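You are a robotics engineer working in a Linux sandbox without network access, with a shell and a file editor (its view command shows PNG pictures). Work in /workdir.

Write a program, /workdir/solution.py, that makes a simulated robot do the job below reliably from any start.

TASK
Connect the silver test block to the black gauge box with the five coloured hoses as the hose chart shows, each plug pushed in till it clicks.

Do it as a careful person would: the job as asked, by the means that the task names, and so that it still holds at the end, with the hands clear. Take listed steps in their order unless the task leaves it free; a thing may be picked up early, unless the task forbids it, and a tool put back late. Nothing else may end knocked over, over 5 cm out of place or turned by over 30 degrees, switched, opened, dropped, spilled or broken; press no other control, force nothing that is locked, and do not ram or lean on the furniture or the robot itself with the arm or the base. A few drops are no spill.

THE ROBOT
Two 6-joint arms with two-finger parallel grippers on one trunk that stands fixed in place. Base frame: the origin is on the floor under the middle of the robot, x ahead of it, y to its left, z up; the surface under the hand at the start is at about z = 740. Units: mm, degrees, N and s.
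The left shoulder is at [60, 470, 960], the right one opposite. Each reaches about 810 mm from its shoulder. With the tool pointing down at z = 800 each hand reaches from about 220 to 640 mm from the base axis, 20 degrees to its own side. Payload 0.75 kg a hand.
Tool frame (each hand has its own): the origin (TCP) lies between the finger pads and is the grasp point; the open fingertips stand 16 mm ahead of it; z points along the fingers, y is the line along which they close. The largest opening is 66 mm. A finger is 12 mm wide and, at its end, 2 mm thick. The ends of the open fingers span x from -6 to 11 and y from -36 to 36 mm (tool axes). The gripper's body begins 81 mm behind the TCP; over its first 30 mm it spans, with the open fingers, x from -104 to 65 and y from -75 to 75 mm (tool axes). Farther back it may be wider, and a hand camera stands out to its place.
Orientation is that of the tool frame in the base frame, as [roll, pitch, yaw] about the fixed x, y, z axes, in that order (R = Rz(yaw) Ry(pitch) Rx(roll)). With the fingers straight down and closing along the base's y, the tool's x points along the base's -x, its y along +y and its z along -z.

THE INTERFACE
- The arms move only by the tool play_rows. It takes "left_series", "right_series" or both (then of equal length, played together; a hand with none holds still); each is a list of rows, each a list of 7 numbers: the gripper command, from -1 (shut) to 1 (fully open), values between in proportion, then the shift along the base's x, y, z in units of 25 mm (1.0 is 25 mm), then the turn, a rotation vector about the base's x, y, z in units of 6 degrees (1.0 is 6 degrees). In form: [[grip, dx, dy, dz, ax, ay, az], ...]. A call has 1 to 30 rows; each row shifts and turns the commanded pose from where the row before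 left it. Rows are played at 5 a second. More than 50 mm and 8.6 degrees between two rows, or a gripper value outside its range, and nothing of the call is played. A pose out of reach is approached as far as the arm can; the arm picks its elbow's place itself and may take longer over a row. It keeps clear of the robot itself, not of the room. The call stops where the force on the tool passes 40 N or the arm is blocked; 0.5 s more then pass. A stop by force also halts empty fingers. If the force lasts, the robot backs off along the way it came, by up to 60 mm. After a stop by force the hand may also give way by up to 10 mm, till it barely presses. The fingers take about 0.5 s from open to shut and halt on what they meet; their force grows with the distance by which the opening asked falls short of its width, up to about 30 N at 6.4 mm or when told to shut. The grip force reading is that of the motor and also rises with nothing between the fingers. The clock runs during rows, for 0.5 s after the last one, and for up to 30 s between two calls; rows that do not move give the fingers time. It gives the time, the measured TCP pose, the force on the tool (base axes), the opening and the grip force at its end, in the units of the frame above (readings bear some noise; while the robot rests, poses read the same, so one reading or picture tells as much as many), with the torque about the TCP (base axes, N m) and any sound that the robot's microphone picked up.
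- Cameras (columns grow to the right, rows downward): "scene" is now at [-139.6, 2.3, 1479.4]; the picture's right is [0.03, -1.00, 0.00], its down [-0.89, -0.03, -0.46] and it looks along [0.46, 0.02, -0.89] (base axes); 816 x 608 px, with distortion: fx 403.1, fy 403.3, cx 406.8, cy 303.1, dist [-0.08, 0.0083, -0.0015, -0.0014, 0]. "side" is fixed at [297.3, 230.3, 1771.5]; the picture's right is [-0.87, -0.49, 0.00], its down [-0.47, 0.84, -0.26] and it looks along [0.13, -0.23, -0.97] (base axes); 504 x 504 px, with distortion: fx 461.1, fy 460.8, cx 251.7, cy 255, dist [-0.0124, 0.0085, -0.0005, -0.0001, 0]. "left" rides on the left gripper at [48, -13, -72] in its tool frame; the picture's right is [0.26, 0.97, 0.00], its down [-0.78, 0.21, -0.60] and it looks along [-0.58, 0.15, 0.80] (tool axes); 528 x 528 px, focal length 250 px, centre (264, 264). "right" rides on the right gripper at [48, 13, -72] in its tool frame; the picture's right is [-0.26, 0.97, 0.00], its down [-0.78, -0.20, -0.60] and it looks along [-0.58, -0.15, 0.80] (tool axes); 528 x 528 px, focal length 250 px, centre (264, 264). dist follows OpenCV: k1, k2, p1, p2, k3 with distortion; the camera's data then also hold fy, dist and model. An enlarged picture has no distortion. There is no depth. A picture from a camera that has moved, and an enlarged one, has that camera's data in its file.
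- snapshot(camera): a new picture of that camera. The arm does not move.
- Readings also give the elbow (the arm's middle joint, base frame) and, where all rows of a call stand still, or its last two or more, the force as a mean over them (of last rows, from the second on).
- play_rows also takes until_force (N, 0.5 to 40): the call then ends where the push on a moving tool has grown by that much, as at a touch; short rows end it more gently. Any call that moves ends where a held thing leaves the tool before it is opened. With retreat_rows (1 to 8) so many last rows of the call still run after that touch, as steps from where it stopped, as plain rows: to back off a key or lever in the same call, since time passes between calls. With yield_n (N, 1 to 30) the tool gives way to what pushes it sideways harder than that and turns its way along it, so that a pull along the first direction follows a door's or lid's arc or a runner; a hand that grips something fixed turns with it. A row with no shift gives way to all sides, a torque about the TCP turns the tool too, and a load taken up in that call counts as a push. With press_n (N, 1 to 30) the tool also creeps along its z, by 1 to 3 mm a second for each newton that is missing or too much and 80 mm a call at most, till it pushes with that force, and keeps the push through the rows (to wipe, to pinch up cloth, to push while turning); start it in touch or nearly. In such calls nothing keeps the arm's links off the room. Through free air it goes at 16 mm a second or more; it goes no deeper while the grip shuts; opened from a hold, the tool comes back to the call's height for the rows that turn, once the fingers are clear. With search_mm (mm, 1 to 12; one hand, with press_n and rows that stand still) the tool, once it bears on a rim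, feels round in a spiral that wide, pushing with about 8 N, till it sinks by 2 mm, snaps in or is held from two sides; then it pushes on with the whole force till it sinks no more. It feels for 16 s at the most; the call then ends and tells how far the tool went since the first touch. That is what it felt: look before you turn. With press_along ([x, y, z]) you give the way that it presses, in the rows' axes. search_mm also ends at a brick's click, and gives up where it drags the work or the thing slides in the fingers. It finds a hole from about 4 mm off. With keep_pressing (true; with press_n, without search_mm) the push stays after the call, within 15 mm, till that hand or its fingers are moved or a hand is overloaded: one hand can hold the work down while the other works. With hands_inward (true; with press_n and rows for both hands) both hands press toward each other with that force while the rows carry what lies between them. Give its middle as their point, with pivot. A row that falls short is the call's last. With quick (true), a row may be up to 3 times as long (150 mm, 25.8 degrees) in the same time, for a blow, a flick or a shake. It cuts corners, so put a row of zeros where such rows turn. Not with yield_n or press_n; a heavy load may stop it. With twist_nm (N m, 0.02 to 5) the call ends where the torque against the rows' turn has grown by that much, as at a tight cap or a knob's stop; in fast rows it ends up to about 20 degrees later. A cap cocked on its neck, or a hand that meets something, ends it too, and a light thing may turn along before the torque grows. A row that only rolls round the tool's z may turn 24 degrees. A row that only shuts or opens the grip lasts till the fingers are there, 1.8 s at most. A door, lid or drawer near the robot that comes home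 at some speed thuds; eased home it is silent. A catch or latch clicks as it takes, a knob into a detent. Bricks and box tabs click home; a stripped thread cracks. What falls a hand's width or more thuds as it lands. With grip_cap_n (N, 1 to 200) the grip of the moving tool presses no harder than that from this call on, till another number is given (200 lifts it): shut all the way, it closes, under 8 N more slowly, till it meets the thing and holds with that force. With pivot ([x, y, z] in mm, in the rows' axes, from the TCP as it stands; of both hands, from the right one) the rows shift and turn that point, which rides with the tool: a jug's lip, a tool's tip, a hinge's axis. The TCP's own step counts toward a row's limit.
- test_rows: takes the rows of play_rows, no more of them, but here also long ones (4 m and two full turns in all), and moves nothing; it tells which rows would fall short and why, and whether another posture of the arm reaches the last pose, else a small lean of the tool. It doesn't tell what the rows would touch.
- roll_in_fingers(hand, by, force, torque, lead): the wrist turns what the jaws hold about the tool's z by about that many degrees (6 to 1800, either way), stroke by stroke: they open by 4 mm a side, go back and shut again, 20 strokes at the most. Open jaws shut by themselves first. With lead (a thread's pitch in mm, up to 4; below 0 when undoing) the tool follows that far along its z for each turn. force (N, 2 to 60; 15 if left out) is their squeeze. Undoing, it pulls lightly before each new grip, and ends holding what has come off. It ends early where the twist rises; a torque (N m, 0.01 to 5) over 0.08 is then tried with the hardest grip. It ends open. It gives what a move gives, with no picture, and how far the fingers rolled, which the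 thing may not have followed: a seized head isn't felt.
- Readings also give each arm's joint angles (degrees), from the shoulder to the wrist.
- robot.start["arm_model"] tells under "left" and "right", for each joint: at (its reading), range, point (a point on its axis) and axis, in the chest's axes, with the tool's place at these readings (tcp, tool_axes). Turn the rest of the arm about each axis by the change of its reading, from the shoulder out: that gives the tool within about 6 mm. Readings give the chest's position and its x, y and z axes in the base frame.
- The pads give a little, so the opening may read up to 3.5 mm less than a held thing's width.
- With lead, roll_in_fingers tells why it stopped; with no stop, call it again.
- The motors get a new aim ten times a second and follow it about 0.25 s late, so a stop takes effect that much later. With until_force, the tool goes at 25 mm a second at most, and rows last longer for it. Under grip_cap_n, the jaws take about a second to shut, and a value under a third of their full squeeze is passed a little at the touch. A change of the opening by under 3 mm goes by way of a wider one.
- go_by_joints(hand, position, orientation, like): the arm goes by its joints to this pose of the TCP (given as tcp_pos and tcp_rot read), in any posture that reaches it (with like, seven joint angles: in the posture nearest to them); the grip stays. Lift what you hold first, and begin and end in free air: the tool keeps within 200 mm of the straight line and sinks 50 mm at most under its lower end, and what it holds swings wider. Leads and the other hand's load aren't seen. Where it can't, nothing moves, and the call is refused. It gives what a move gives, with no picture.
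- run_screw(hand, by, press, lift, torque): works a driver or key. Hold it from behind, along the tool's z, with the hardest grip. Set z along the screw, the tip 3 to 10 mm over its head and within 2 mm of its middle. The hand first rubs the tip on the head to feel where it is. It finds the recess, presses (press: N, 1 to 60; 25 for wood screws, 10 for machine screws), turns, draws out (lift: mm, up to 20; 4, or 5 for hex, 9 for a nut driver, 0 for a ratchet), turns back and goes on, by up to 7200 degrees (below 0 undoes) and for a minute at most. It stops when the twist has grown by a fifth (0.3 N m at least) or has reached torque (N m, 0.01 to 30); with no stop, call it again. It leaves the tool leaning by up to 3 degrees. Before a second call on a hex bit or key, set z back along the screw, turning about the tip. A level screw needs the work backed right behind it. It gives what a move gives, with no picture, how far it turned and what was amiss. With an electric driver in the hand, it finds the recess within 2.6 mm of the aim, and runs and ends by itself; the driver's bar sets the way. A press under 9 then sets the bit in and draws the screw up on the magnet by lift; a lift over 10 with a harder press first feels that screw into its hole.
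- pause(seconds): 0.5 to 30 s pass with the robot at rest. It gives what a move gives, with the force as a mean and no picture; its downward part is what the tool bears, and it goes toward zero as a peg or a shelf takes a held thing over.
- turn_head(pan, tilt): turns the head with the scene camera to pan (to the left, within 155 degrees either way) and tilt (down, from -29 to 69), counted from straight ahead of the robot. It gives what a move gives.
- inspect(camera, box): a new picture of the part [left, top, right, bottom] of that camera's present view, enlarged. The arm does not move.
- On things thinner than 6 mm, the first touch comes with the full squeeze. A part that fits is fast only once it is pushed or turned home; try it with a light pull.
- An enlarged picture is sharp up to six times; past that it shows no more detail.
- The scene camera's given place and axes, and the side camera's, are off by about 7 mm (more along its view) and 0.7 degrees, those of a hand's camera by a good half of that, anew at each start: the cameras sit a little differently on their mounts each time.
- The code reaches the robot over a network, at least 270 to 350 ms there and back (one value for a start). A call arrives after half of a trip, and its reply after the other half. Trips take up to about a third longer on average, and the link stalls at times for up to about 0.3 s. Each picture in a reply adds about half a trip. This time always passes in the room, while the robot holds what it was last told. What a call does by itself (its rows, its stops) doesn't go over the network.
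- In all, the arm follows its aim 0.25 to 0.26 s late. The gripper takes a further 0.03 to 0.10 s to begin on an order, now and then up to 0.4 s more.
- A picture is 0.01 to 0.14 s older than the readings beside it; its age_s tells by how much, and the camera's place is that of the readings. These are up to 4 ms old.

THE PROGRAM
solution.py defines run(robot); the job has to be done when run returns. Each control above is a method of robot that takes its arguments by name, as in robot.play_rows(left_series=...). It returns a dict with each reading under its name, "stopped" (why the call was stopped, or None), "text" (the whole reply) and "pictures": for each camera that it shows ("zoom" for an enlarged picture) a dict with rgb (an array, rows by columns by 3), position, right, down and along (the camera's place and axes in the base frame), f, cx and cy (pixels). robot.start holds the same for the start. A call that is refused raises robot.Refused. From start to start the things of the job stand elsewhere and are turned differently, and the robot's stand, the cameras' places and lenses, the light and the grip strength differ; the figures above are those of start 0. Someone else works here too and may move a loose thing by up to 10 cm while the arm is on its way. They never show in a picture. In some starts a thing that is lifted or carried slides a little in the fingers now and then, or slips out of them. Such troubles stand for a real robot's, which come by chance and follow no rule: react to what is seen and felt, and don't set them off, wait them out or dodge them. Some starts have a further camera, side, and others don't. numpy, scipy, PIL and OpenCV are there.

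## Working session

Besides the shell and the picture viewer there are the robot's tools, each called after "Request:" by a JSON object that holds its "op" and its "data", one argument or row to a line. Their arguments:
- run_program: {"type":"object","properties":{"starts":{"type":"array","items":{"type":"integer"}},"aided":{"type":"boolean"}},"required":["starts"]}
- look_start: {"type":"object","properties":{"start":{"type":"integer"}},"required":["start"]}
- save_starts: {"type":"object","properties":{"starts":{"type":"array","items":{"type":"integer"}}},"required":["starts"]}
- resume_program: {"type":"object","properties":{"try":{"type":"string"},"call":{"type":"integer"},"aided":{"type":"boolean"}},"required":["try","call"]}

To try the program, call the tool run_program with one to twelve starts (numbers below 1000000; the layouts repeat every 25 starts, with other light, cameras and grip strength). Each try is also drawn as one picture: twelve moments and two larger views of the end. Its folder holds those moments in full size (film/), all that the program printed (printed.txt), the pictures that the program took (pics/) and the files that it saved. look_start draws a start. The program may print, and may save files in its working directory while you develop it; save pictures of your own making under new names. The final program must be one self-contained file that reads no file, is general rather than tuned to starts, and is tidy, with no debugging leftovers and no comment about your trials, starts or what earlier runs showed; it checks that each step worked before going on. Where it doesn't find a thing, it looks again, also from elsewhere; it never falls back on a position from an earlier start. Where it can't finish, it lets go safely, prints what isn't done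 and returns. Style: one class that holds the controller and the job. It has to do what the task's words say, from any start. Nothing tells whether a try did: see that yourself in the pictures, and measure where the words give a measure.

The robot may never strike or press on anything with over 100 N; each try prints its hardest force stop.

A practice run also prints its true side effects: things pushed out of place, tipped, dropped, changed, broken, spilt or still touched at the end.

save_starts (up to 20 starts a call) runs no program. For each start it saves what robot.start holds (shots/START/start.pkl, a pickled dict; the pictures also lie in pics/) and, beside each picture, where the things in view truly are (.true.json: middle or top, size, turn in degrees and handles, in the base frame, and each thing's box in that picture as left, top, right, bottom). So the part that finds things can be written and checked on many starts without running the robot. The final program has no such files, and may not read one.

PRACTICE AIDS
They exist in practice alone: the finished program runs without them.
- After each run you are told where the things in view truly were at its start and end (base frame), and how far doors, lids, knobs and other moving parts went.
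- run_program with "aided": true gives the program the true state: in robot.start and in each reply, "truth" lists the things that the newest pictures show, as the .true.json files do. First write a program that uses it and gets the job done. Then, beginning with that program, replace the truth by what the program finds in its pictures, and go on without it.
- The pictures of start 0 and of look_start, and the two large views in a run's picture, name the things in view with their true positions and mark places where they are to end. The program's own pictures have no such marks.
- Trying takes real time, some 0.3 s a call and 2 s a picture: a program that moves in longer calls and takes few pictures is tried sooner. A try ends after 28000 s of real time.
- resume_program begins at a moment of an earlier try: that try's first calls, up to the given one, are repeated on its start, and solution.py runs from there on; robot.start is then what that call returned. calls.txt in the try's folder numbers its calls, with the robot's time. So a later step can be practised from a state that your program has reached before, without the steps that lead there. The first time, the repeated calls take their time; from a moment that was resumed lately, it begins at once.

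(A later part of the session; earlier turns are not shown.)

```bash
cd /workdir && sed -n 1,520p solution.py
```

```text
"""Connects the test block to the gauge box with the five hoses of the hose chart.

Each hose is taken by both plugs: the left hand serves the block, the right hand the gauge
box. The scene camera finds boxes and hoses; the hand cameras measure plug and socket.
Lengths are in mm, forces in N, and angles in degrees except for those of the joints.
"""
from collections import Counter
from itertools import permutations
from types import SimpleNamespace

import cv2
import numpy as np
from scipy import ndimage, sparse
from scipy.sparse.csgraph import dijkstra
from scipy.spatial.distance import cdist
from scipy.spatial.transform import Rotation

HANDS = ("left", "right")
SIDE = {"left": 1, "right": -1}
OTHER = {"left": "right", "right": "left"}
BOX_NAME = {"left": "test block", "right": "gauge box"}
COLOURS = ("blue", "green", "red", "yellow", "white")
# The hose chart: each colour's socket on the block and on the gauge box, counted from the left from 0.
# The block's are INLET, SOAP, HEAD, BYPASS and OUTLET, and the box's are numbered 1 to 5.
CHART = {"blue": (0, 0), "green": (1, 2), "red": (2, 1), "yellow": (3, 4), "white": (4, 3)}

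BENCH = 740.0
LYING_Z = BENCH + 8.5                       # axis of a plug that lies on the bench
HOSE_Z = BENCH + 3.3
SOCKET_Z = BENCH + 36.0
CARRY_Z = BENCH + 85.0
SOCKET_PITCH = {"left": 50.0, "right": 55.0}
BOX_SIZE = {"left": (80.0, 276.0), "right": (90.0, 290.0)}
DIAL = np.array([57.0, 0.0, 37.0])          # top of a gauge's dial, from its socket
HEXAGON, PIN_TIP = 12.77, 24.4              # from the middle of the plug's hexagon to its ends
SEAT = 7.4                                  # depth of the pin at the catch
HOSE_LENGTH = 500.0
PAD_X, FINGER_TIP = 2.5, 16.0               # middle and end of the fingers, tool axes
FULL_OPENING, GRASP_OPENING, NARROW_OPENING, WEDGE_OPENING = 66.0, 28.0, 22.0, 19.0
GRASP_BACK = 1.5                            # pads behind the middle of the hexagon
PITCH = 22.0                                # lean of the tool that keeps the fingers off the box
HOSE_PITCH = 10.0
GRASP_DEPTH = 5.0                           # fingertips below the axis of a held plug
CROWDED_RISE = 2.0                          # less depth beside another hose, so as not to lift that too
IN_HAND = np.array([PAD_X - GRASP_BACK, 0, FINGER_TIP - GRASP_DEPTH])
ROUNDS, UNTWISTINGS = 30, 6

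PLAY = np.radians([0.15, 1.15, 0.43, 0.17, 0.26, 0.17])     # half the friction band of each joint
STIFFNESS = np.array([100.0, 95.0, 190.0, 40.0, 90.0, 60.0])  # N m per radian
WRIST, ARM = 200.0, 606.0                   # from the TCP to the wrist, and on to the shoulder
LONGEST_SPAN = 580.0                        # of the wrist from the shoulder, with the elbow still bent

MAP_CORNER = np.array([160.0, -540.0])      # top view of the bench, one cell a mm
MAP_SIZE = (590, 1080)
UP = np.array([0.0, 0.0, 1.0])


# ---------------------------------------------------------------- geometry

def ramp(x, start, end):
    return np.clip((x - start) / (end - start), 0, 1)


def unit(v):
    return v / np.maximum(np.linalg.norm(v, axis=-1, keepdims=True), 1e-9)


def turn(rotvec):
    return Rotation.from_rotvec(rotvec).as_matrix()


def turn_between(before, after):
    return Rotation.from_matrix(after @ before.T).as_rotvec()


def turn_onto(a, b):
    """The smallest rotation that takes direction a to direction b."""
    normal = np.cross(a, b)
    return turn(unit(normal) * np.arctan2(np.linalg.norm(normal), a @ b))


def heading(yaw, roll=0.0):
    """Axes whose x is level and points along yaw."""
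    return Rotation.from_euler("ZX", np.stack(np.broadcast_arrays(yaw, roll), -1), degrees=True).as_matrix()


def pointing(direction):
    """Axes whose x is this direction and whose y is level."""
    return heading(yaw_of(direction)) @ turn([0, -np.arcsin(direction[2]), 0])


def yaw_of(direction):
    return np.degrees(np.arctan2(direction[1], direction[0]))


def tool_axes(yaw, pitch=0.0, roll=0.0):
    """Fingers down round a plug that points along yaw; pitch leans them toward its pin."""
    return heading(yaw, roll) @ turn([0, np.radians(180 - pitch), 0])


def lattice(*ranges):
    return np.stack(np.meshgrid(*ranges, indexing="ij"), -1).reshape(-1, len(ranges)).astype(float)


def distance(a, b):
    return np.linalg.norm(np.asarray(a)[..., :2] - np.asarray(b)[..., :2], axis=-1)


def length_of(course):
    return distance(course[1:], course[:-1]).sum()


def side_of(course, places):
    """How far places lie to the left of a course, or of the lines that go on from its ends."""
    nearest = cdist(places, course).argmin(1)
    along = unit(ndimage.uniform_filter1d(np.gradient(course, axis=0), 41, axis=0))[nearest]
    return np.sum((places - course[nearest]) * along[:, ::-1] * [-1, 1], 1)


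def hose_loop(starts, outwards):
    """How a hose will lie whose ends leave these places in these directions."""
    part = np.linspace(0, 1, 60)[:, None]
    for handle in range(60, 400, 10):
        a, d = starts
        b, c = starts + handle * outwards
        loop = (1 - part) ** 3 * a + 3 * part * (1 - part) * ((1 - part) * b + part * c) + part ** 3 * d
        if length_of(loop) > HOSE_LENGTH:
            break
    return loop


def make_arm(model, chest):
    used = [i for i, axis in enumerate(model["axis"]) if np.any(axis)]
    return SimpleNamespace(
        used=used, at=np.radians(model["at"])[used], range=np.radians(model["range"])[used],
        points=np.array(model["point"])[used] + chest, axes=unit(np.array(model["axis"])[used]),
        tcp=np.array(model["tcp"]) + chest,
        tool=Rotation.from_matrix(np.transpose(model["tool_axes"])).as_matrix())


def forward(arm, joints):
    """Place and axes of the tool, and the Jacobian."""
    rot, shift, axes, points = np.eye(3), np.zeros(3), [], []
    for axis, point, step in zip(arm.axes, arm.points, turn(arm.axes * (joints - arm.at)[:, None])):
        axes.append(rot @ axis)
        points.append(rot @ point + shift)
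        shift = shift + rot @ (point - step @ point)
        rot = rot @ step
    tcp = rot @ arm.tcp + shift
    return tcp, rot @ arm.tool, np.c_[np.cross(axes, tcp - np.array(points)), axes].T


def inverse(arm, pos, axes, joints):
    weight = np.array([1, 1, 1, WRIST, WRIST, WRIST])
    for _ in range(40):
        now, rot, jacobian = forward(arm, joints)
        jacobian = jacobian * weight[:, None]
        error = np.r_[pos - now, turn_between(rot, axes)] * weight
        step = np.linalg.solve(jacobian.T @ jacobian + 25 * np.eye(6), jacobian.T @ error)
        joints = joints + step * min(1, 0.3 / max(abs(step).max(), 1e-9))
        if abs(step).max() < 1e-6:
            break
    return joints


def wrist_span(arm, pos, axes):
    return np.linalg.norm(pos - WRIST * axes[..., 2] - arm.points[1], axis=-1)


def leaned(arm, pos, axes):
    """These axes, leaned away from the shoulder as far as is needed to reach pos."""
    for _ in range(140):
        if wrist_span(arm, pos, axes) < LONGEST_SPAN:
            break
        axes = turn(np.radians(0.5) * unit(np.cross(axes[:, 2], pos - arm.points[1]))) @ axes
    return axes


# ---------------------------------------------------------------- pictures

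def log_colours(rgb):
    """Red and blue against green, and the brightness, all as logarithms."""
    logs = np.log(np.maximum(cv2.GaussianBlur(rgb, (0, 0), 1.0) - np.float32([0, 2, 11]), 8))
    return np.dstack([logs[..., 0] - logs[..., 1], logs[..., 2] - logs[..., 1], logs[..., 1]])


def mat_colour(picture):
    """The colour of the green mat, which all other colours of that camera are measured from."""
    tones = log_colours(picture["rgb"].astype(np.float32))[::2, ::2].reshape(-1, 3)
    red, blue, light = tones.T
    tones = tones[(red + blue < -0.25) & (red < -0.02) & (blue < -0.1) & (light > 3.8)]
    mat = np.median(tones, 0)
    for _ in range(3):
        near = tones[np.linalg.norm(tones[:, :2] - mat[:2], axis=1) < 0.08]
        mat = np.r_[np.median(near[:, :2], 0), np.percentile(near[:, 2], 70)]
    return mat.astype(np.float32)


def make_view(picture, mat):
    rgb = picture["rgb"].astype(np.float32)
    axes = np.transpose([picture["right"], picture["down"], picture["along"]])
    return SimpleNamespace(
        rgb=rgb, tones=log_colours(rgb) - mat, clear=np.ones(rgb.shape[:2], np.float32),
        pos=np.array(picture["position"], float), axes=Rotation.from_matrix(axes).as_matrix(),
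        f=picture["f"], centre=np.array([picture["cx"], picture["cy"]]) - 0.5)


def likeness(tones, colour):
    red, blue, light = tones[..., 0], tones[..., 1], tones[..., 2]
    if colour == "red":
        return ramp(red, 0.45, 0.8) * ramp(blue, -0.35, -0.2)
    if colour == "yellow":
        return ramp(-blue, 0.33, 0.65) * ramp(red, 0.85, 0.65) * ramp(red, -0.2, 0)
    if colour == "green":
        return ramp(-0.8 * red - 0.6 * blue, 0.06, 0.26) * ramp(red, 0, -0.08)
    if colour == "blue":
        return ramp(0.83 * blue - 0.55 * red, 0.3, 0.52)
    if colour == "brass":
        return np.clip(-blue / 0.35, -1, 2.5)
    neutral = ramp(np.hypot(red - 0.15, blue - 0.15), 0.17, 0.1)
    return neutral * (ramp(light, 0.15, 0.45) if colour == "bright" else ramp(light, -0.45, 0.05))


def project(view, points):
    seen = (points - view.pos) @ view.axes
    return seen[..., :2] / np.maximum(seen[..., 2:], 1) * view.f + view.centre


def sample(image, pixels):
    pixels = pixels.astype(np.float32)
    return cv2.remap(image, pixels[..., 0], pixels[..., 1], cv2.INTER_LINEAR)


def disc(radius):
    return cv2.getStructuringElement(cv2.MORPH_ELLIPSE, (2 * round(radius) + 1,) * 2)


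def frame_round(view, points, square=False):
    """The box of a camera's plain view that holds these points."""
    pixels = project(view, np.array(points, float))
    size = np.array(view.rgb.shape[1::-1])
    span = np.minimum(np.full(2, max(*np.ptp(pixels, axis=0), 88)) if square else np.ptp(pixels, axis=0), size)
    low = np.clip((pixels.min(0) + pixels.max(0) - span) / 2, 0, size - span)
    return [int(v) for v in np.r_[low, low.astype(int) + span.astype(int)]]


def hide(view, corners):
    """Marks what the convex body with these corners covers."""
    hull = cv2.convexHull(np.round(project(view, corners)).astype(np.int32))
    cv2.fillConvexPoly(view.clear, hull, 0)


# ---------------------------------------------------------------- top views of the bench

def top_view(views, height, corner=MAP_CORNER, size=MAP_SIZE, axes=np.eye(3), origin=np.zeros(3)):
    """Colours on a level plane, indexed by x and y; axes and origin place the views' frame."""
    cells = lattice(np.arange(size[0]) + corner[0], np.arange(size[1]) + corner[1], [height])
    cells = ((cells - origin) @ axes).reshape(*size, 3)
    tones = np.zeros((*size, 3), np.float32)
    for view in views:
        pixels = project(view, cells)
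        seen = sample(view.clear, pixels) > 0.99
        tones[seen] = sample(view.tones, pixels)[seen]
    return tones


def read_map(image, cells):
    return ndimage.map_coordinates(image, np.moveaxis(cells, -1, 0), order=1)


def box_marks(hand):
    """Height, colour, place from the middle socket and weight of what marks out a box."""
    row = np.c_[np.zeros(5), SOCKET_PITCH[hand] * np.arange(-2, 3)]
    circle = heading(range(0, 360, 30))[:, :2, 0]

    def rings(middles, radius):
        return (middles[:, None] + radius * circle).reshape(-1, 2)

    marks = [(SOCKET_Z, "brass", rings(row, 7), 0.3), (SOCKET_Z, "brass", rings(row, 14), -0.3)]
    if hand == "right":
        dials = row + DIAL[:2]
        return marks + [(SOCKET_Z + DIAL[2], "bright", rings(dials, 18), 1),
                        (SOCKET_Z + DIAL[2], "bright", rings(dials, 28), -1)]
    return marks + [(BENCH + 66, "blue", lattice([55, 67], range(-72, 73, 6)), 1),
                    (BENCH + 66, "blue", lattice([49, 73], range(-72, 73, 6)), -0.6),
                    (BENCH + 66, "blue", lattice([57, 65], [-86, -80, 80, 86]), -0.5),
                    (BENCH + 66, "blue", lattice([57, 65], [-72, -67, 67, 72]), 0.5),
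                    (BENCH + 66, "white", lattice([25, 35, 45], range(-120, 121, 20)), 0.3)]


def find_box(views, hand):
    """The middle socket and the axes of the box that this hand serves, or None."""
    marks = box_marks(hand)
    planes = {height: top_view(views, height) for height, *_ in marks}
    layers = [(likeness(planes[height], colour), spots, weight / len(spots))
              for height, colour, spots, weight in marks]
    coarse = [cv2.GaussianBlur(image, (0, 0), 2)[::3, ::3] for image, *_ in layers]
    best = (-np.inf,)
    for yaw in range(-45, 46, 3):
        total = 0
        for image, (_, spots, weight) in zip(coarse, layers):
            kernel = np.zeros((121, 121), np.float32)
            np.add.at(kernel, tuple(np.round(spots @ heading(yaw)[:2, :2].T / 3 + 60).astype(int).T), weight)
            total = total + cv2.filter2D(image, -1, kernel, borderType=cv2.BORDER_CONSTANT)
        best = max(best, (total.max(), *3 * np.array(np.unravel_index(total.argmax(), total.shape)), yaw))
    pose = np.array(best[1:], float)
    for step in (1.5, 1.0, 0.5, 0.25):
        poses = pose + step * lattice(*[range(-2, 3)] * 3) * [1, 1, 0.6]
        rots = heading(-poses[:, 2])[:, :2, :2]
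        total = sum(weight * read_map(image, spots @ rots + poses[:, None, :2]).sum(1)
                    for image, spots, weight in layers)
        pose = poses[total.argmax()]
    if total.max() < 0.6:
        return None
    return SimpleNamespace(pos=np.r_[pose[:2] + MAP_CORNER, SOCKET_Z], axes=heading(pose[2]))


def thin_parts(image, radius=7):
    return image - cv2.morphologyEx(image, cv2.MORPH_OPEN, disc(radius))


def find_plugs(image, corner):
    """Thick blobs of one colour with a hose behind them, the most plug-like first."""
    thin = thin_parts(image)
    image = (image + cv2.morphologyEx(image, cv2.MORPH_CLOSE, disc(6))) / 2
    blurred = cv2.GaussianBlur(image, (0, 0), 5) - cv2.GaussianBlur(image, (0, 0), 16)
    peaks = np.argwhere((blurred == ndimage.maximum_filter(blurred, 13)) & (blurred > 0.3))
    yaws = np.arange(-180, 180, 5)
    rots = heading(-yaws)[:, :2, :2]
    core, flanks = lattice(range(-11, 12, 4), [-6, -2, 2, 6]), lattice(range(-11, 12, 4), [-12.5, 12.5])
    ends = lattice([-18, 18], [-6, -3, 3, 6])
    behind = lattice(range(-30, -61, -6), np.linspace(-1, 1, 15))
    behind[:, 1] *= 0.55 * (-behind[:, 0] - 22)
    plugs = []
    for peak in sorted(peaks, key=lambda cell: -blurred[tuple(cell)])[:25]:
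        middles = peak + lattice(*[range(-4, 5, 2)] * 2)

        def seen(spots, where=image):
            return read_map(where, (spots @ rots)[None] + middles[:, None, None])

        hose = seen(behind, thin).reshape(len(middles), len(yaws), -1, 15).max(-1).mean(-1)
        shape = seen(core).mean(-1) - 0.7 * seen(flanks).mean(-1) - 0.5 * seen(ends).mean(-1)
        score = shape + 0.4 * hose
        i, j = np.unravel_index(score.argmax(), score.shape)
        if shape[i, j] > 0.3:
            plugs.append(SimpleNamespace(pos=np.r_[middles[i] + corner, LYING_Z], yaw=float(yaws[j]),
                                         score=score[i, j], hose=hose[i, j]))
    return sorted(plugs, key=lambda plug: -plug.score)


def cell_of(places):
    """Map indices of places on the bench."""
    cells = np.clip(np.round(np.asarray(places)[..., :2] - MAP_CORNER), 0, np.array(MAP_SIZE) - 1)
    return tuple(np.moveaxis(cells.astype(int), -1, 0))


def hull_of(cells):
    """The convex part of the map that these cells span."""
    return cv2.fillConvexPoly(np.zeros(MAP_SIZE, np.uint8), cv2.convexHull(cells[:, ::-1].astype(np.int32)), 1) > 0


def trace_hose(likely, hidden):
    """The longest course along what is seen of a hose, passing by the shortest gaps where it may lie hidden."""
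    seen, hidden = likely[::2, ::2] > 0.45, hidden[::2, ::2]
    gap = ndimage.distance_transform_edt(~seen)
    cost = np.where(seen, 2 - likely[::2, ::2], np.where(hidden, np.minimum(3 + gap ** 2 / 2, 25), 80))
    worth = np.where(seen, 1, np.where(hidden, -0.2, -2)).ravel()
    index = np.arange(cost.size).reshape(cost.shape)
    links = [(index[:-1], index[1:], 1), (index[:, :-1], index[:, 1:], 1),
             (index[:-1, :-1], index[1:, 1:], 1.41), (index[1:, :-1], index[:-1, 1:], 1.41)]
    source, target = (np.concatenate([link[k].ravel() for link in links]) for k in (0, 1))
    length = np.concatenate([np.full(link[0].size, link[2]) for link in links])
    graph = sparse.csr_matrix((length * (cost.flat[source] + cost.flat[target]), (source, target)),
                              shape=(cost.size, cost.size))
    pieces = ndimage.label(gap < 6)[0] * seen
    if not seen.any():
        return np.zeros((0, 2))
    end = np.flatnonzero(pieces == 1 + np.bincount(pieces.ravel())[1:].argmax())[0]
    for _ in range(3):
        total, before = dijkstra(graph, directed=False, indices=end, return_predecessors=True, limit=9000)
        gain, reached = np.zeros(cost.size), np.flatnonzero(np.isfinite(total))
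        for cell in reached[np.argsort(total[reached])[1:]]:
            gain[cell] = gain[before[cell]] + worth[cell]
        end = gain.argmax()
    chain = [end]
    while before[chain[-1]] >= 0:
        chain.append(before[chain[-1]])
    course = 2.0 * np.transpose(np.unravel_index(chain, cost.shape)) + MAP_CORNER
    return ndimage.uniform_filter1d(course, 5, axis=0, mode="nearest")


def map_bench(views, boxes):
    """Where each colour lies on the open bench, what else stands there, what hides it, and what is bare."""
    tones = top_view(views, LYING_Z)
    bare = (np.hypot(tones[..., 0], tones[..., 1]) < 0.09) & tones.any(2)
    pieces = ndimage.label(cv2.morphologyEx(bare.astype(np.uint8), cv2.MORPH_OPEN, disc(6)))[0]
    mat = np.argwhere(np.isin(pieces, 1 + np.flatnonzero(np.bincount(pieces.ravel())[1:] > 5000)))
    bench = ndimage.binary_erosion(hull_of(mat), disc(2))
    places = lattice(*map(range, MAP_SIZE)).reshape(*MAP_SIZE, 2) + MAP_CORNER
    free, roomy = np.ones(MAP_SIZE, bool), np.ones(MAP_SIZE, bool)
    for hand, box in boxes.items():
        depth, width = np.moveaxis((places - box.pos[:2]) @ box.axes[:2, :2], -1, 0)
        half = BOX_SIZE[hand][1] / 2
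        beyond = abs(width) - half
        free &= (depth < 125) | (beyond > 150)
        roomy &= (depth < -45) | (beyond > 150)
        corners = box.pos + lattice([-3, BOX_SIZE[hand][0]], [-half, half], [-36, 32]) @ box.axes.T
        eye = views[0].pos
        shadow = eye + (corners - eye) * (LYING_Z - eye[2]) / (corners[:, 2:] - eye[2])
        free &= ~ndimage.binary_dilation(hull_of(np.transpose(cell_of(np.vstack([shadow, corners])))), disc(3))
        free &= (depth < 0) | (beyond > 0)
    maps = {colour: likeness(tones, "bright" if colour == "white" else colour) * (bench & free) for colour in COLOURS}
    plugs = {colour: find_plugs(maps[colour], MAP_CORNER) for colour in COLOURS}
    things = bench & free & ~bare
    for plug in (plug for colour in COLOURS for plug in plugs[colour] if plug.score > 0.9 and plug.hose > 0.7):
        things &= ~hull_of(np.transpose(cell_of(plug.pos + lattice([-18, 18], [-10, 10], [0]) @ heading(plug.yaw).T)))
    things = cv2.morphologyEx(things.astype(np.uint8), cv2.MORPH_OPEN, disc(11)) > 0
    courses = {colour: trace_hose(thin_parts(maps[colour]), free & ~(bench & bare)) for colour in COLOURS}
    return SimpleNamespace(maps=maps, plugs=plugs, courses=courses, things=things, safe=bench & ~things, roomy=roomy,
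                           bare=ndimage.binary_closing(bare, disc(1)), inland=ndimage.distance_transform_edt(bench))


# ---------------------------------------------------------------- fitting outlines in hand views
# An outline gives, for an eye in the thing's own axes, points on its visible edges, their
# tangents, and the way out of the thing (zero on edges that lie within its silhouette).

def plug_outline(eye):
    """The hexagon and the ferrule of a plug, x toward the pin."""
    along, rows = np.array([1.0, 0, 0]), []
    faces = heading(0, range(0, 360, 60))
    facing = [(face[:, 1] @ eye - 7.5) / np.linalg.norm(eye) for face in faces]
    for i, face in enumerate(faces):
        normal, across = face[:, 1], face[:, 2]
        shown = [facing[i] > 0.1, facing[(i + 1) % 6] > 0.1]
        if any(shown):
            outward = (normal + faces[(i + 1) % 6][:, 1]) * (not all(shown))
            rows += [(7.5 * normal + 4.33 * across + x * along, along, outward) for x in np.linspace(-11.5, 11.5, 15)]
        ends = {1: along, -1: 0 * along} if shown[0] else {-1: normal} if -0.45 < facing[i] < 0 else {}
        for end, outward in ends.items():
            for w in np.linspace(-3.6, 3.6, 9):
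                radius = np.hypot(7.5, w)
                rows.append((7.5 * normal + w * across + end * (HEXAGON - 0.55 * (radius - 7.5)) * along,
                             across - end * 0.55 * w / radius * along, outward))
    for x, radius, arc, count in ((-14.88, 5.95, 100, 25), (-15.88, 4.35, 70, 11), (-23.88, 4.4, 70, 13)):
        for face in heading(0, np.degrees(np.arctan2(eye[2], eye[1])) + np.linspace(-arc, arc, count)):
            rows.append((radius * face[:, 1] + x * along, face[:, 2], -face[:, 1] * (radius > 5)))
    return np.transpose(rows, (1, 0, 2))


def socket_outline(_eye):
    """The brass hexagon round a socket, x into the box."""
    faces = heading(0, range(0, 360, 60))
    return np.transpose([(radius * (0.866 * face[:, 1] + w * face[:, 2]), face[:, 2], out * face[:, 1])
                         for face in faces for radius, out, count in ((10.05, 1, 12), (5.0, -1, 6))
                         for w in np.linspace(-0.4, 0.4, count)], (1, 0, 2))


def finger_outline(eye):
    """The ends of both fingers when fully open, tool axes."""
    rows = []
    near = np.sign(eye[1])
    for side, tip, skew, front, slope, back in ((near, 32.43, -0.08, -3.41, 0.08, 8.18),
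                                                (-near, 33.48, -0.16, -1.19, 0.21, 8.32)):
        for start, way, outward, steps in (
                ([0, side * tip, FINGER_TIP], [1, side * skew, 0], [0, -side, 1], np.linspace(-3.5, 3.5, 8)),
                ([front, side * 33, FINGER_TIP], [-slope, 0, -1], [-1, -side, 0], np.linspace(3, 28, 14)),
                ([back, side * 35, FINGER_TIP], [0.21, side * 0.4, -1], [1, 0, 1], np.linspace(2, 22, 14))):
            rows += [(start + step * np.array(way), way, outward) for step in steps]
    return np.transpose(np.array(rows, float), (1, 0, 2))


def finger_points(opening, side):
    """Points all over one finger, tool axes."""
    return np.array([[x, side * y, FINGER_TIP - up] for up in range(0, 71, 7)
                     for x in np.linspace(-3.5 - 0.38 * up, 8.5 + 0.21 * up, 3)
                     for y in (opening / 2 + 0.2 + 0.09 * up, opening / 2 + 2.5 + 0.4 * up)])


def hand_points(opening):
    """Points of both fingers and of the gripper's body, tool axes."""
    return np.vstack([finger_points(opening, 1), finger_points(opening, -1),
                      lattice([-20, 20], [-75, 75], [-81]), lattice([-104, 65], [-22, 22], [-81])])


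def drawn(view, outline, pos, axes):
    """An outline's points, their pixels, their normals in the picture, and which are on the rim."""
    points, tangents, outward = outline(axes.T @ (view.pos - pos))
    pixels = project(view, points @ axes.T + pos)
    tangents = unit(project(view, (points + 0.1 * tangents) @ axes.T + pos) - pixels)
    normals = np.c_[-tangents[:, 1], tangents[:, 0]]
    side = np.sum((project(view, (points + 0.1 * outward) @ axes.T + pos) - pixels) * normals, 1)
    return points, pixels, normals * np.where(side < 0, -1, 1)[:, None], outward.any(1)


def find_edges(view, mask, pixels, normals, rim, span, trust):
    """The best edge within span pixels of each point, and how sure it is; trust if off the mask's."""
    offsets = np.arange(-span - 5, span + 6.0)
    lines = pixels[:, None] + offsets[:, None] * normals[:, None]
    sideways = (normals[:, ::-1] * [1, -1])[:, None]
    profile = np.mean([sample(view.rgb, lines + k * sideways) for k in (-3, -1.5, 0, 1.5, 3)], 0)
    inside = np.mean([sample(mask, lines + k * sideways) for k in (-2, 0, 2)], 0)
    clear = ndimage.minimum_filter1d(sample(view.clear, lines), 9, axis=1)
    slope = np.linalg.norm(ndimage.gaussian_filter1d(profile, 1.0, axis=1, order=1, mode="nearest"), axis=2)
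    within, beyond = ((np.roll(inside, 3 * k, 1) + np.roll(inside, 4 * k, 1)) / 2 for k in (1, -1))
    fitting = np.where(rim[:, None], np.clip(1.5 * (within - beyond), trust, 1), 1)
    peak = (slope >= np.roll(slope, 1, 1)) & (slope >= np.roll(slope, -1, 1)) & (abs(offsets) <= span)
    sure = slope / (slope + 1.5) * fitting * peak * clear
    i = np.arange(len(pixels))
    j = np.clip((sure * (1 - 0.5 * (offsets / (span + 6)) ** 2)).argmax(1), 1, len(offsets) - 2)
    a, b, c = slope[i, j - 1], slope[i, j], slope[i, j + 1]
    shift = offsets[j] + np.clip(0.5 * (a - c) / np.minimum(a - 2 * b + c, -1e-6), -0.5, 0.5)
    return pixels + shift[:, None] * normals, sure[i, j]


def places_round(view, pos, reach, depths):
    """A grid of places across the line of sight to pos."""
    steps = np.arange(-reach, reach + 0.1, 1.0)
    return pos + lattice(steps, steps, depths) @ (turn_onto(view.axes[:, 2], unit(pos - view.pos)) @ view.axes).T
```

```bash
cd /workdir && sed -n 520,1000p solution.py
```

```text
def best_overlap(view, outline, mask, pos, axes, reach, depths=(-6, 0, 6)):
    """The place within reach of pos where the outline's rim best encloses the mask."""
    points, _, normals, rim = drawn(view, outline, pos, axes)
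    places = places_round(view, pos, reach, depths)
    pixels = project(view, places[:, None] + points[rim] @ axes.T)
    margin = normals[rim] * 1.1 * view.f / ((pos - view.pos) @ view.axes[:, 2])
    inner, outer = pixels - margin, pixels + margin
    step = np.clip(sample(mask, inner) - sample(mask, outer), -1, 1)
    return places[(step * sample(view.clear, inner) * sample(view.clear, outer)).sum(1).argmax()]


def edge_maps(view, blur):
    """For each of twelve directions, how near each pixel is to an edge that faces that way."""
    smooth = cv2.GaussianBlur(view.rgb, (0, 0), 1.3)
    by_row, by_column = np.gradient(smooth, axis=(0, 1))
    xx, xy, yy = ((a * b).sum(2) for a, b in ((by_column, by_column), (by_column, by_row), (by_row, by_row)))
    maps = []
    for angle in np.radians(range(0, 360, 30)):
        power = np.maximum(2 * ((xx - yy) * np.cos(angle) + 2 * xy * np.sin(angle)) - xx - yy, 0).astype(np.float32)
        maps.append(cv2.GaussianBlur(cv2.dilate(power / (power + 1.5), disc(blur)), (0, 0), blur) * view.clear)
    return np.array(maps)


def fit(view, outline, mask, pos, axes, spread, reach=0, spans=(1.6, 1.0, 0.6, 0.35, 0.25), trust=0.0):
    """Fits an outline to the picture; spread is how far off (mm, degrees) pos and axes may be."""
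    prior = 1 / np.r_[spread[:3], np.radians(spread[3:])] ** 2
    first_pos, first_axes = pos, axes
    if reach:
        pos = best_overlap(view, outline, mask, pos, axes, reach)
    scale = view.f / ((pos - view.pos) @ view.axes[:, 2])
    for span in np.maximum(np.round(scale * np.array(spans)), 3):
        points, pixels, normals, rim = drawn(view, outline, pos, axes)
        edges, sure = find_edges(view, mask, pixels, normals, rim, span, trust)

        def misses(change):
            moved = points @ (axes @ turn(change[3:])).T + pos + first_axes @ change[:3]
            return np.sum((project(view, moved) - edges) * normals, 1)

        for _ in range(5):
            miss = misses(np.zeros(6))
            jacobian = np.transpose([(misses(1e-4 * e) - miss) / 1e-4 for e in np.eye(6)])
            weight = 0.3 * sure / (max(0.5, span / 6) ** 2 + miss ** 2)
            strayed = np.r_[first_axes.T @ (pos - first_pos), turn_between(np.eye(3), first_axes.T @ axes)]
            normal = jacobian.T @ (jacobian * weight[:, None]) + np.diag(prior)
            change = -np.linalg.solve(normal, jacobian.T @ (weight * miss) + prior * strayed)
            pos, axes = pos + first_axes @ change[:3], axes @ turn(change[3:])
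    support = sure / (1 + (misses(np.zeros(6)) / 0.8) ** 2)
    shown = sample(view.clear, pixels[None]).mean()
    return SimpleNamespace(pos=pos, axes=axes, shown=shown, quality=support.mean() / max(shown, 0.3))


def fit_fingers(view):
    """Where the open fingers seem to be, in a view whose background is brighter than they are."""
    light = np.log(cv2.GaussianBlur(view.rgb.mean(2), (0, 0), 1) + 5)
    dark = np.percentile(light[len(light) // 2:], 20)
    mask = ramp(light, dark + 0.55, dark + 0.25)
    pos = best_overlap(view, finger_outline, mask, np.zeros(3), np.eye(3), 15, range(-20, 21, 2))
    return fit(view, finger_outline, mask, pos, np.eye(3), [6, 6, 6, 0.3, 0.3, 0.3])


def fit_plug(view, colour, pos, axes):
    return fit(view, plug_outline, likeness(view.tones, colour), pos, axes, [4, 4, 4, 10, 6, 6],
               spans=(0.8, 0.5, 0.35, 0.25), trust=0.5)


def seek_plug(view, colour, pos, axes, reach, yaws, tilts, depth=8):
    """The best fit of a plug within reach and depth of pos, turned from axes by these angles and at any roll."""
    edges = edge_maps(view, 0.3 * view.f / np.linalg.norm(pos - view.pos))
    places = places_round(view, pos, reach, range(-depth, depth + 1, 4))
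    tinted = sample(likeness(view.tones, colour),
                    project(view, places[:, None] + lattice([-9, -3, 3, 9], [-3, 3], [3]) @ axes.T)).mean(1)
    places = places[(tinted >= 0.5 * tinted.max()) | (np.linalg.norm(places - pos, axis=1) < 5)]
    seen = ((places - view.pos) @ view.axes).astype(np.float32)
    starts = []
    for turned in axes @ Rotation.from_euler("ZYX", lattice(yaws, tilts, range(0, 60, 12)), degrees=True).as_matrix():
        points, _, normals, _ = (part[::2] for part in drawn(view, plug_outline, pos, turned))
        direction = np.round(np.arctan2(normals[:, 1], normals[:, 0]) * 12 / np.pi).astype(int) % 12
        x, y, z = seen.T[:, :, None] + (points @ turned.T @ view.axes).T[:, None].astype(np.float32)
        column, row = (np.clip(u * view.f / z + centre + 0.5, 0, size - 1).astype(int)
                       for u, centre, size in zip((x, y), view.centre, edges.shape[:0:-1]))
        scores = edges[direction, row, column].mean(1)
        starts.append((scores.max(), places[scores.argmax()], turned))
    starts.sort(key=lambda start: -start[0])
    return max((fit_plug(view, colour, *start[1:]) for start in starts[:6]), key=lambda found: found.quality)


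def find_row(view, pitch, pos, axes):
    """Middle and direction of a row of five sockets that is known to within some cm and degrees; or None."""
    radius = 8 * view.f / np.linalg.norm(pos - view.pos)
    brass = cv2.morphologyEx(np.clip(likeness(view.tones, "brass"), -0.2, 0.8), cv2.MORPH_CLOSE, disc(0.8 * radius))
    blobs = cv2.GaussianBlur(brass, (0, 0), 0.6 * radius) - cv2.GaussianBlur(brass, (0, 0), 1.4 * radius)
    blobs = np.tanh(np.maximum(blobs, 0) / 0.3) * view.clear
    marks, weights = pitch * np.arange(-2, 2.1, 0.5), np.resize([1 / 5, -1 / 4], 9)
    best = np.zeros(5)
    for step, reach in ((4.0, 11), (1.5, 4), (0.5, 4)):
        places = best[:3] + step * lattice(*[range(-reach, reach + 1)] * 3)
        choices = []
        for angles in best[3:] + 0.6 * step * lattice(*[range(-4, 5)] * 2):
            row = np.outer(marks, axes @ heading(*angles)[:, 1])
            scores = sample(blobs, project(view, pos + places[:, None] + row)) @ weights
            scores -= 0.02 * (np.sum(places ** 2, 1) / 30 ** 2 + np.sum(angles ** 2) / 6 ** 2)
            choices.append((scores.max(), *places[scores.argmax()], *angles))
        score, best = max(choices)[0], np.array(max(choices)[1:])
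    return (pos + best[:3], axes @ heading(*best[3:])[:, 1]) if score > 0.3 else None


def find_dial(view, pos, axes):
    """The middle of a dial's face that is known to within two cm; or None."""
    light = cv2.GaussianBlur(view.tones[..., 2], (0, 0), 1.5)
    circle = heading(range(0, 360, 10))[..., 0] @ axes.T
    for step, reach in ((2.0, 10), (0.7, 4)):
        places = pos + step * lattice(*[range(-reach, reach + 1)] * 2, range(-7, 8)) @ axes.T
        inner, outer = (project(view, places[:, None] + radius * circle) for radius in (22.5 - step / 2, 25 + step / 2))
        contrast = np.clip(sample(light, inner) - sample(light, outer), -0.6, 0.6)
        scores = (contrast * sample(view.clear, inner) * sample(view.clear, outer)).mean(1)
        pos = places[scores.argmax()]
    return pos if scores.max() > 0.35 else None


# ---------------------------------------------------------------- the job

class HoseJob:
    """Moves the arms, looks, and connects one hose after the other."""

    def __init__(self, robot):
        self.robot = robot
        start = robot.start
        chest = np.array(start["chest position"])
        self.arms = {hand: make_arm(start["arm_model"][hand], chest) for hand in HANDS}
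        self.pose, self.joints, self.clicks = {}, {}, 0
        self.read(start)
        self.aim = dict(self.joints)            # where the motors are pulling each joint
        self.opening = dict.fromkeys(HANDS, FULL_OPENING)
        self.mat, self.camera = {}, {}
        for hand in HANDS:
            pos, axes = self.pose[hand]
            camera = self.camera[hand] = make_view(start["pictures"][hand], 0)
            camera.pos, camera.axes = axes.T @ (camera.pos - pos), axes.T @ camera.axes
            camera.listed_pos = camera.pos
        self.skew = {hand: np.eye(3) for hand in HANDS}         # true tool axes within the read ones
        self.offset = {hand: np.zeros(3) for hand in HANDS}     # a hand's places less the survey's
        self.boxes, self.held, self.latched = {}, {}, set()
        self.setbacks = Counter()
        self.misses, self.fumbles = Counter(), Counter()        # failed grasps of each plug, and of its hose

    # ------------------------------------------------------------ moving

    def read(self, reply):
        self.reply = reply
        self.listen(reply)
        for hand, arm in self.arms.items():
            self.pose[hand] = (np.array(reply[f"{hand}_tcp_pos"]),
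                               Rotation.from_euler("xyz", reply[f"{hand}_tcp_rot"], degrees=True).as_matrix())
            self.joints[hand] = inverse(arm, *self.pose[hand], np.radians(reply[f"{hand}_joint angles"])[arm.used])

    def listen(self, reply):
        self.clicks += any(word in str(reply.get("heard")) for word in ("snap", "click"))

    def row(self, hand, before, after):
        return [float(v) for v in (2 * self.opening[hand] / FULL_OPENING - 1, *(after[0] - before[0]) / 25,
                                   *np.degrees(turn_between(before[1], after[1])) / 6)]

    def play(self, paths, rest=1):
        """Leads each hand's aim through its poses; False if the arms were stopped or fell short."""
        paths = {hand: path + path[-1:] * rest for hand, path in paths.items()}
        rows = {hand: [self.row(hand, *pair) for pair in zip(path, path[1:])] for hand, path in paths.items()}
        for first in range(0, max(map(len, rows.values())), 30):
            self.read(self.robot.play_rows(**{f"{hand}_series": rows[hand][first:first + 30] for hand in rows}))
            if self.reply["stopped"]:
                self.aim.update({hand: self.joints[hand] for hand in paths})
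            if self.reply["stopped"] or "out of reach" in self.reply["text"]:
                return False
        return True

    def aimed(self, hand, aim=None):
        return forward(self.arms[hand], self.aim[hand] if aim is None else aim)[:2]

    def settle_aim(self, hand, aim, ways):
        """After a free move, a joint that has turned trails its aim by its friction band."""
        joints = self.joints[hand]
        self.aim[hand] = joints + np.where(ways != 0, PLAY * ways, np.clip(aim - joints, -PLAY, PLAY))

    def line(self, hand, joints, goal, count):
        """Joint angles along a straight move that starts and ends gently."""
        arm = self.arms[hand]
        pos, axes, _ = forward(arm, joints)
        short = turn_between(axes, goal[1])
        for swing in (short, short - 2 * np.pi * unit(short)):
            path = [joints]
            for part in np.linspace(0, 1, count + 1)[1:]:
                part = (part + part * part * (3 - 2 * part)) / 2
                place = pos + part * (goal[0] - pos)
                path.append(inverse(arm, place, leaned(arm, place, turn(part * swing) @ axes), path[-1]))
            if abs(path[-1][5]) < arm.range[5, 1] + np.radians(15):
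                break
        return list(np.clip(path[1:], *(arm.range + np.radians([1.5, -1.5])).T))

    def move(self, *stages, step=30.0):
        """Moves the hands through free air; each stage gives a pose for every hand that moves."""
        tracks = {hand: [self.joints[hand]] for hand in stages[0]}
        for stage in stages:
            count = 1
            for hand, (pos, axes) in stage.items():
                now = self.aimed(hand, tracks[hand][-1])
                swing = np.degrees(np.linalg.norm(turn_between(now[1], axes)))
                count = max(count, np.linalg.norm(pos - now[0]) / step, swing / (5.5 if swing < 110 else 3.0))
            for hand, goal in stage.items():
                tracks[hand] += self.line(hand, tracks[hand][-1], goal, int(np.ceil(count)))
        aims, ways = {}, {}
        for hand, track in tracks.items():
            lead = np.clip(self.aim[hand] - track[0], -PLAY, PLAY)
            aims[hand], ways[hand] = [self.aim[hand]], np.zeros(6)
            for i, (before, after) in enumerate(zip(track, track[1:])):
                turning = abs(after - before) * len(track) > np.radians(0.15)
                ways[hand] = np.where(turning, np.sign(after - before), ways[hand])
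                wanted = np.where(ways[hand] != 0, PLAY * ways[hand], lead)
                if i == 0:
                    lead = wanted
                    aims[hand].append(before + lead)
                lead = lead + np.clip(wanted - lead, -0.5 * PLAY, 0.5 * PLAY) if i < len(track) - 2 else wanted
                aims[hand].append(after + lead)
        arrived = self.play(self.thinned({hand: [self.aimed(hand, aim) for aim in aims[hand]] for hand in aims}))
        if self.reply["stopped"]:
            return False
        for hand in aims:
            self.settle_aim(hand, aims[hand][-1], ways[hand])
        return arrived or (len(stages) > 1 and self.move(*stages[1:], step=step))

    @staticmethod
    def thinned(paths):
        """The same paths, with more poses where a step is too long for one row."""
        result = {hand: path[:1] for hand, path in paths.items()}
        for i in range(1, len(next(iter(paths.values())))):
            steps = {hand: (path[i][0] - path[i - 1][0], turn_between(path[i - 1][1], path[i][1]))
                     for hand, path in paths.items()}
            count = int(max(max(np.linalg.norm(shift) / 48, np.degrees(np.linalg.norm(swing)) / 8.3)
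                            for shift, swing in steps.values())) + 1
            for hand, (shift, swing) in steps.items():
                pos, axes = paths[hand][i - 1]
                result[hand] += [(pos + shift * k / count, turn(swing * k / count) @ axes) for k in range(1, count + 1)]
        return result

    def joint_step(self, hand, shift):
        """The joints' part in a short shift; rather than raise the shoulder, the tool tilts."""
        jacobian = forward(self.arms[hand], self.joints[hand])[2] * np.c_[[1, 1, 1, 40, 40, 40]]
        change = np.linalg.lstsq(jacobian, np.r_[shift, 0, 0, 0], rcond=1e-3)[0]
        if change[1] < 0:
            change = np.linalg.lstsq(jacobian * [1, 0, 1, 1, 1, 1], np.r_[shift, 0, 0, 0], rcond=1e-3)[0]
        return change

    def step_aim(self, hand, change):
        """The aims that turn the joints by change against their friction, and the ways they turn."""
        joints = self.joints[hand]
        ways = np.sign(change) * (abs(change) > np.radians(0.03))
        return np.where(ways != 0, joints + change + PLAY * ways, self.aim[hand]), ways

    def glide(self, hand, goal):
        """A short, exact shift through free air."""
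        shift = goal - self.pose[hand][0]
        aim, ways = self.step_aim(hand, self.joint_step(hand, shift))
        if self.pull_joints({hand: aim}, int(np.linalg.norm(shift) / 3) + 1):
            self.settle_aim(hand, aim, ways)

    def pull_joints(self, aims, rows=1):
        """Sets the motors' aims outright, as is needed to push with a known force."""
        paths = {hand: [self.aimed(hand, step) for step in np.linspace(self.aim[hand], aim, rows + 1)]
                 for hand, aim in aims.items()}
        arrived = self.play(self.thinned(paths))
        if arrived:
            self.aim.update(aims)
        return arrived

    def relax(self, hands):
        self.pull_joints({hand: self.joints[hand] for hand in hands})

    def touch(self, hand, way, most):
        """Moves the fingertips by short steps till they meet something; False if they do not."""
        for _ in range(int(most / 2.5)):
            start = self.pose[hand][0]
            self.glide(hand, start + 2.5 * way)
            if (self.pose[hand][0] - start) @ way < 1.2:
                return True
        return False

    def load(self, hand, force):
        """How far each motor's aim has to lead its joint for the tool to push with this force."""
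        return forward(self.arms[hand], self.joints[hand])[2][:3].T @ force / 1000 / STIFFNESS

    def swing(self, hand, arc, angle):
        """Leads the hand to this angle on an arc, or till its wrist is nearly straight; False if far short."""
        arm, tangent = self.arms[hand], np.cross(arc.axis, arc.radius)
        mm, ahead, lift = np.degrees(1 / np.linalg.norm(tangent)), None, -2.0 if angle else -3.0
        for _ in range(20):
            now = self.pose[hand][0] - arc.pivot
            done = np.degrees(np.arctan2(now @ tangent, now @ arc.radius))
            arc.force += 0 if ahead is None else 0.3 * (ahead - done) / mm
            straight = done > 0.65 * angle > 0 and self.joints[hand][4] < np.radians(18)
            if straight or (angle - done if angle else done - 1.5 * mm) < 3 * mm or abs(arc.force) > 22:
                break
            ahead = done + np.clip(angle - done, -6 * mm, 8 * mm)
            # The tool tips no farther than the thing has, or it would lever the loaded finger off it.
            rot, tipping = (turn(arc.axis * np.radians(part)) for part in (ahead, min(done, ahead)))
            goal = arc.pivot + rot @ arc.radius
            joints = inverse(arm, goal, leaned(arm, goal, tipping @ arc.upright), self.joints[hand])
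            if angle:
                # A light push down keeps the fingers on; a heavy one would only make the tipping harder.
                lift = np.clip(lift + 0.25 * (self.reply[f"{hand}_ft_force"][2] - 7), -3, 0)
            lead = self.load(hand, arc.force * rot @ unit(tangent) + lift * UP)
            lead += PLAY * np.sign(joints - self.joints[hand])
            if not self.pull_joints({hand: joints + lead}, 2) and self.reply["stopped"]:
                break
        return done > 0.65 * angle and self.reply[f"{hand}_finger_gap"] > 3

    def grip(self, hands, opening):
        self.opening.update(dict.fromkeys(hands, opening))
        self.play({hand: [self.pose[hand]] for hand in hands}, rest=4)

    def in_reach(self, hand, pos, axes):
        """Whether the hand can go there, also with its aim leading it by some mm."""
        reply = self.robot.test_rows(**{f"{hand}_series": [self.row(hand, self.pose[hand], (pos - [3, 0, 8], axes))]})
        return "every row is in reach" in reply["text"]

    def park(self, hands=HANDS):
        """Takes the hands up and out of the scene camera's view."""
        aside = {hand: (np.array([300, 470 * SIDE[hand], 980]), tool_axes(45 * SIDE[hand])) for hand in hands}
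        for height in (150, 200, 250):
            raised = {hand: (np.maximum(pos, [-np.inf, -np.inf, BENCH + height]), axes)
                      for hand, (pos, axes) in self.pose.items() if hand in hands}
            if self.move(raised, aside, step=38):
                break

    # ------------------------------------------------------------ looking

    def picture(self, camera, box=None):
        reply = self.robot.inspect(camera=camera, box=box) if box else self.robot.snapshot(camera=camera)
        self.listen(reply)
        return reply["pictures"]["zoom" if box else camera]

    def look(self, hand, points=None):
        """A view of the hand's camera in tool axes, enlarged to these points."""
        camera = self.camera[hand]
        view = make_view(self.picture(hand, None if points is None else frame_round(camera, points, True)),
                         self.mat[hand])
        axes = view.axes @ camera.axes.T
        self.pose[hand] = (view.pos - axes @ camera.listed_pos, axes)
        self.joints[hand] = inverse(self.arms[hand], *self.pose[hand], self.joints[hand])
        view.pos, view.axes = camera.pos, camera.axes
        return view

    def hide_fingers(self, view, hand):
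        for side in (1, -1):
            hide(view, finger_points(self.reply[f"{hand}_finger_gap"], side))
        return view

    def calibrate(self):
        """Finds where each hand camera truly sits, from the dark fingers in the brightest of several pictures."""
        for x, y, yaw in ((350, 250, -45), (300, 400, 30), (280, 160, 0)):
            self.move({hand: (np.array([x, y * SIDE[hand], 900]), tool_axes(yaw * SIDE[hand], 25)) for hand in HANDS},
                      step=38)
            qualities = []
            for hand in HANDS:
                picture, camera = self.picture(hand), self.camera[hand]
                self.mat.setdefault(hand, mat_colour(picture))
                camera.rgb, camera.pos = np.maximum(camera.rgb, picture["rgb"]), camera.listed_pos
                found = fit_fingers(camera)
                camera.pos = camera.listed_pos - found.pos
                qualities.append(found.quality)
            if min(qualities) > 0.7:
                break

    def survey(self):
        """Finds the boxes and maps the bench with the scene camera; False if a box is not found."""
        for pan, tilt in ((0, 52), (8, 47), (-8, 57)):
            if "scene" not in self.camera:
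                self.read(self.robot.turn_head(pan=pan, tilt=tilt))
                self.camera["scene"] = make_view(self.picture("scene"), 0)
            pictures = [self.picture("scene", frame_round(self.camera["scene"],
                                                          lattice([190, 700], ys, [BENCH, BENCH + 70])))
                        for ys in ([480, -20], [20, -500])]
            self.mat.setdefault("scene", mat_colour(pictures[1]))
            views = [make_view(picture, self.mat["scene"]) for picture in pictures]
            boxes = {hand: find_box(views, hand) for hand in HANDS}
            if all(boxes.values()):
                self.boxes, self.views, self.bench = boxes, views, map_bench(views, boxes)
                tones = top_view(views, SOCKET_Z)
                self.latched = {end for end in self.latched if self.in_socket(tones, *end)}
                return True
            del self.camera["scene"]
        return False

    def look_behind_stand(self):
        """Maps the bench anew, with the hand cameras for the near part that the robot's stand hides."""
        self.opening = dict.fromkeys(HANDS, FULL_OPENING)
        self.move({hand: (np.array([295, 200 * SIDE[hand], BENCH + 190]), tool_axes(0, -5)) for hand in HANDS})
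        views = list(self.views)
        for hand in HANDS:
            view = self.hide_fingers(self.look(hand), hand)
            pos, axes = self.pose[hand][0] - self.offset[hand], self.true_axes(hand)
            view.pos, view.axes = pos + axes @ view.pos, axes @ view.axes
            hide(view, lattice([310, 900], [-800, 800], [LYING_Z]))
            hide(view, lattice([150, 400], [0, -300 * SIDE[hand]], [LYING_Z]))
            views.append(view)
        self.bench = map_bench(views, self.boxes)
        self.park()

    def sight_sockets(self):
        """Relates each hand's readings to the survey, by the row of sockets that it serves."""
        hands = list(HANDS)
        for back, height in ((40, 95), (10, 110), (70, 100)):
            if hands:
                self.move({hand: (box.pos + box.axes @ [-back, 0, height], tool_axes(yaw_of(box.axes[:, 0]), PITCH))
                           for hand, box in self.boxes.items() if hand in hands})
            for hand in list(hands):
                view, box = self.hide_fingers(self.look(hand), hand), self.boxes[hand]
                pos, axes = self.pose[hand]
                row = find_row(view, SOCKET_PITCH[hand], (box.pos - pos) @ axes, axes.T @ box.axes)
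                if row:
                    self.skew[hand] = turn_onto(row[1], box.axes[:, 1] @ axes)
                    self.offset[hand] = pos + self.true_axes(hand) @ row[0] - box.pos
                    hands.remove(hand)

    def socket(self, hand, colour):
        """The socket that the chart gives to this hose, as surveyed."""
        box = self.boxes[hand]
        return box.pos + box.axes[:, 1] * SOCKET_PITCH[hand] * (2 - CHART[colour][HANDS.index(hand)])

    def in_socket(self, tones, colour, hand):
        body = lattice(range(-22, -5, 3), range(-6, 7, 2), [0]) @ self.boxes[hand].axes.T + self.socket(hand, colour)
        seen = likeness(tones[cell_of(body)], colour).mean()
        return seen > 0.42

    def open_ends(self, colour):
        return [hand for hand in HANDS if (colour, hand) not in self.latched]

    def under_box(self, colour, course):
        """If the course ends under the gauge box: how far behind its face the hose passes each end of it."""
        box, half, depths = self.boxes["right"], BOX_SIZE["right"][1] / 2, {}
        for hand in HANDS:
            beside = lattice(range(-60, 90), SIDE[hand] * (half + np.arange(5, 31, 5)), [0])
            seen = self.bench.maps[colour][cell_of(box.pos + beside @ box.axes.T)] > 0.5
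            if seen.sum() > 8:
                depths[hand] = np.median(beside[seen, 0])
        tips = (course[[0, -1]] - box.pos[:2]) @ box.axes[:2, :2]
        at_box = np.any((tips[:, 0] > -25) & (abs(tips[:, 1]) < half + 25))
        return depths if at_box and max(depths.values(), default=-60) > -12 else {}

    def within(self, loop, place):
        return cv2.pointPolygonTest(np.float32(self.bench.courses[loop]), place[:2], False) > 0

    def lying_on(self, colour):
        """The hoses that pass where this one is hidden; where that may be by its own ferrule, they have to show."""
        maps, course = self.bench.maps, self.bench.courses[colour]
        cells, inner = cell_of(course), abs(np.arange(len(course)) - len(course) / 2) < len(course) / 2 - 26
        hidden = ndimage.maximum_filter(maps[colour], 3)[cells] < 0.4
        return {other for other, beside in self.bench.courses.items() if other != colour and np.any(
            hidden & (cdist(course, beside).min(1, initial=np.inf) < np.where(maps[other][cells] > 0.5, 8, 3 * inner)))}

    def find_hose(self, colour):
        """Its course from left to right, its loose plugs by hand, and what lies on each part; or None."""
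        ends, course, maps = self.open_ends(colour), self.bench.courses[colour], self.bench.maps
        if len(course) < 35:
            return None
        tips = course[[0, -1]]
        leftness = tips[:, 1] if len(ends) == 2 else SIDE[ends[0]] * distance(tips, self.socket(OTHER[ends[0]], colour))
        course = course if leftness[0] > leftness[1] else course[::-1]
        best = {}
        for plug in self.bench.plugs[colour]:
            away = distance(course[[0, -1]], plug.pos)
            hand, rank = HANDS[away.argmin()], plug.score - 0.25 * (away.min() > 45)
            if hand in ends and rank > best.get(hand, (0.9,))[0]:
                best[hand] = rank, plug
        plugs = {hand: plug for hand, (_, plug) in best.items()}
        for plug in plugs.values():
            around = cell_of(plug.pos + lattice(range(-10, 9, 2), range(-14, 15, 2), [0]) @ heading(plug.yaw).T)
            plug.near = [other for other in COLOURS
                         if np.sum((maps[other][around] > 0.5) & (maps[colour][around] < 0.4)) > 5]
        hose = SimpleNamespace(course=course, plugs=plugs, under=self.lying_on(colour), pinned={})
        # Lifting this hose also lifts the loose ones that lie on a connected one that lies on it.
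        hose.loops = [other for other in hose.under if not self.open_ends(other)]
        lifted = hose.under.union(*map(self.lying_on, hose.loops))
```

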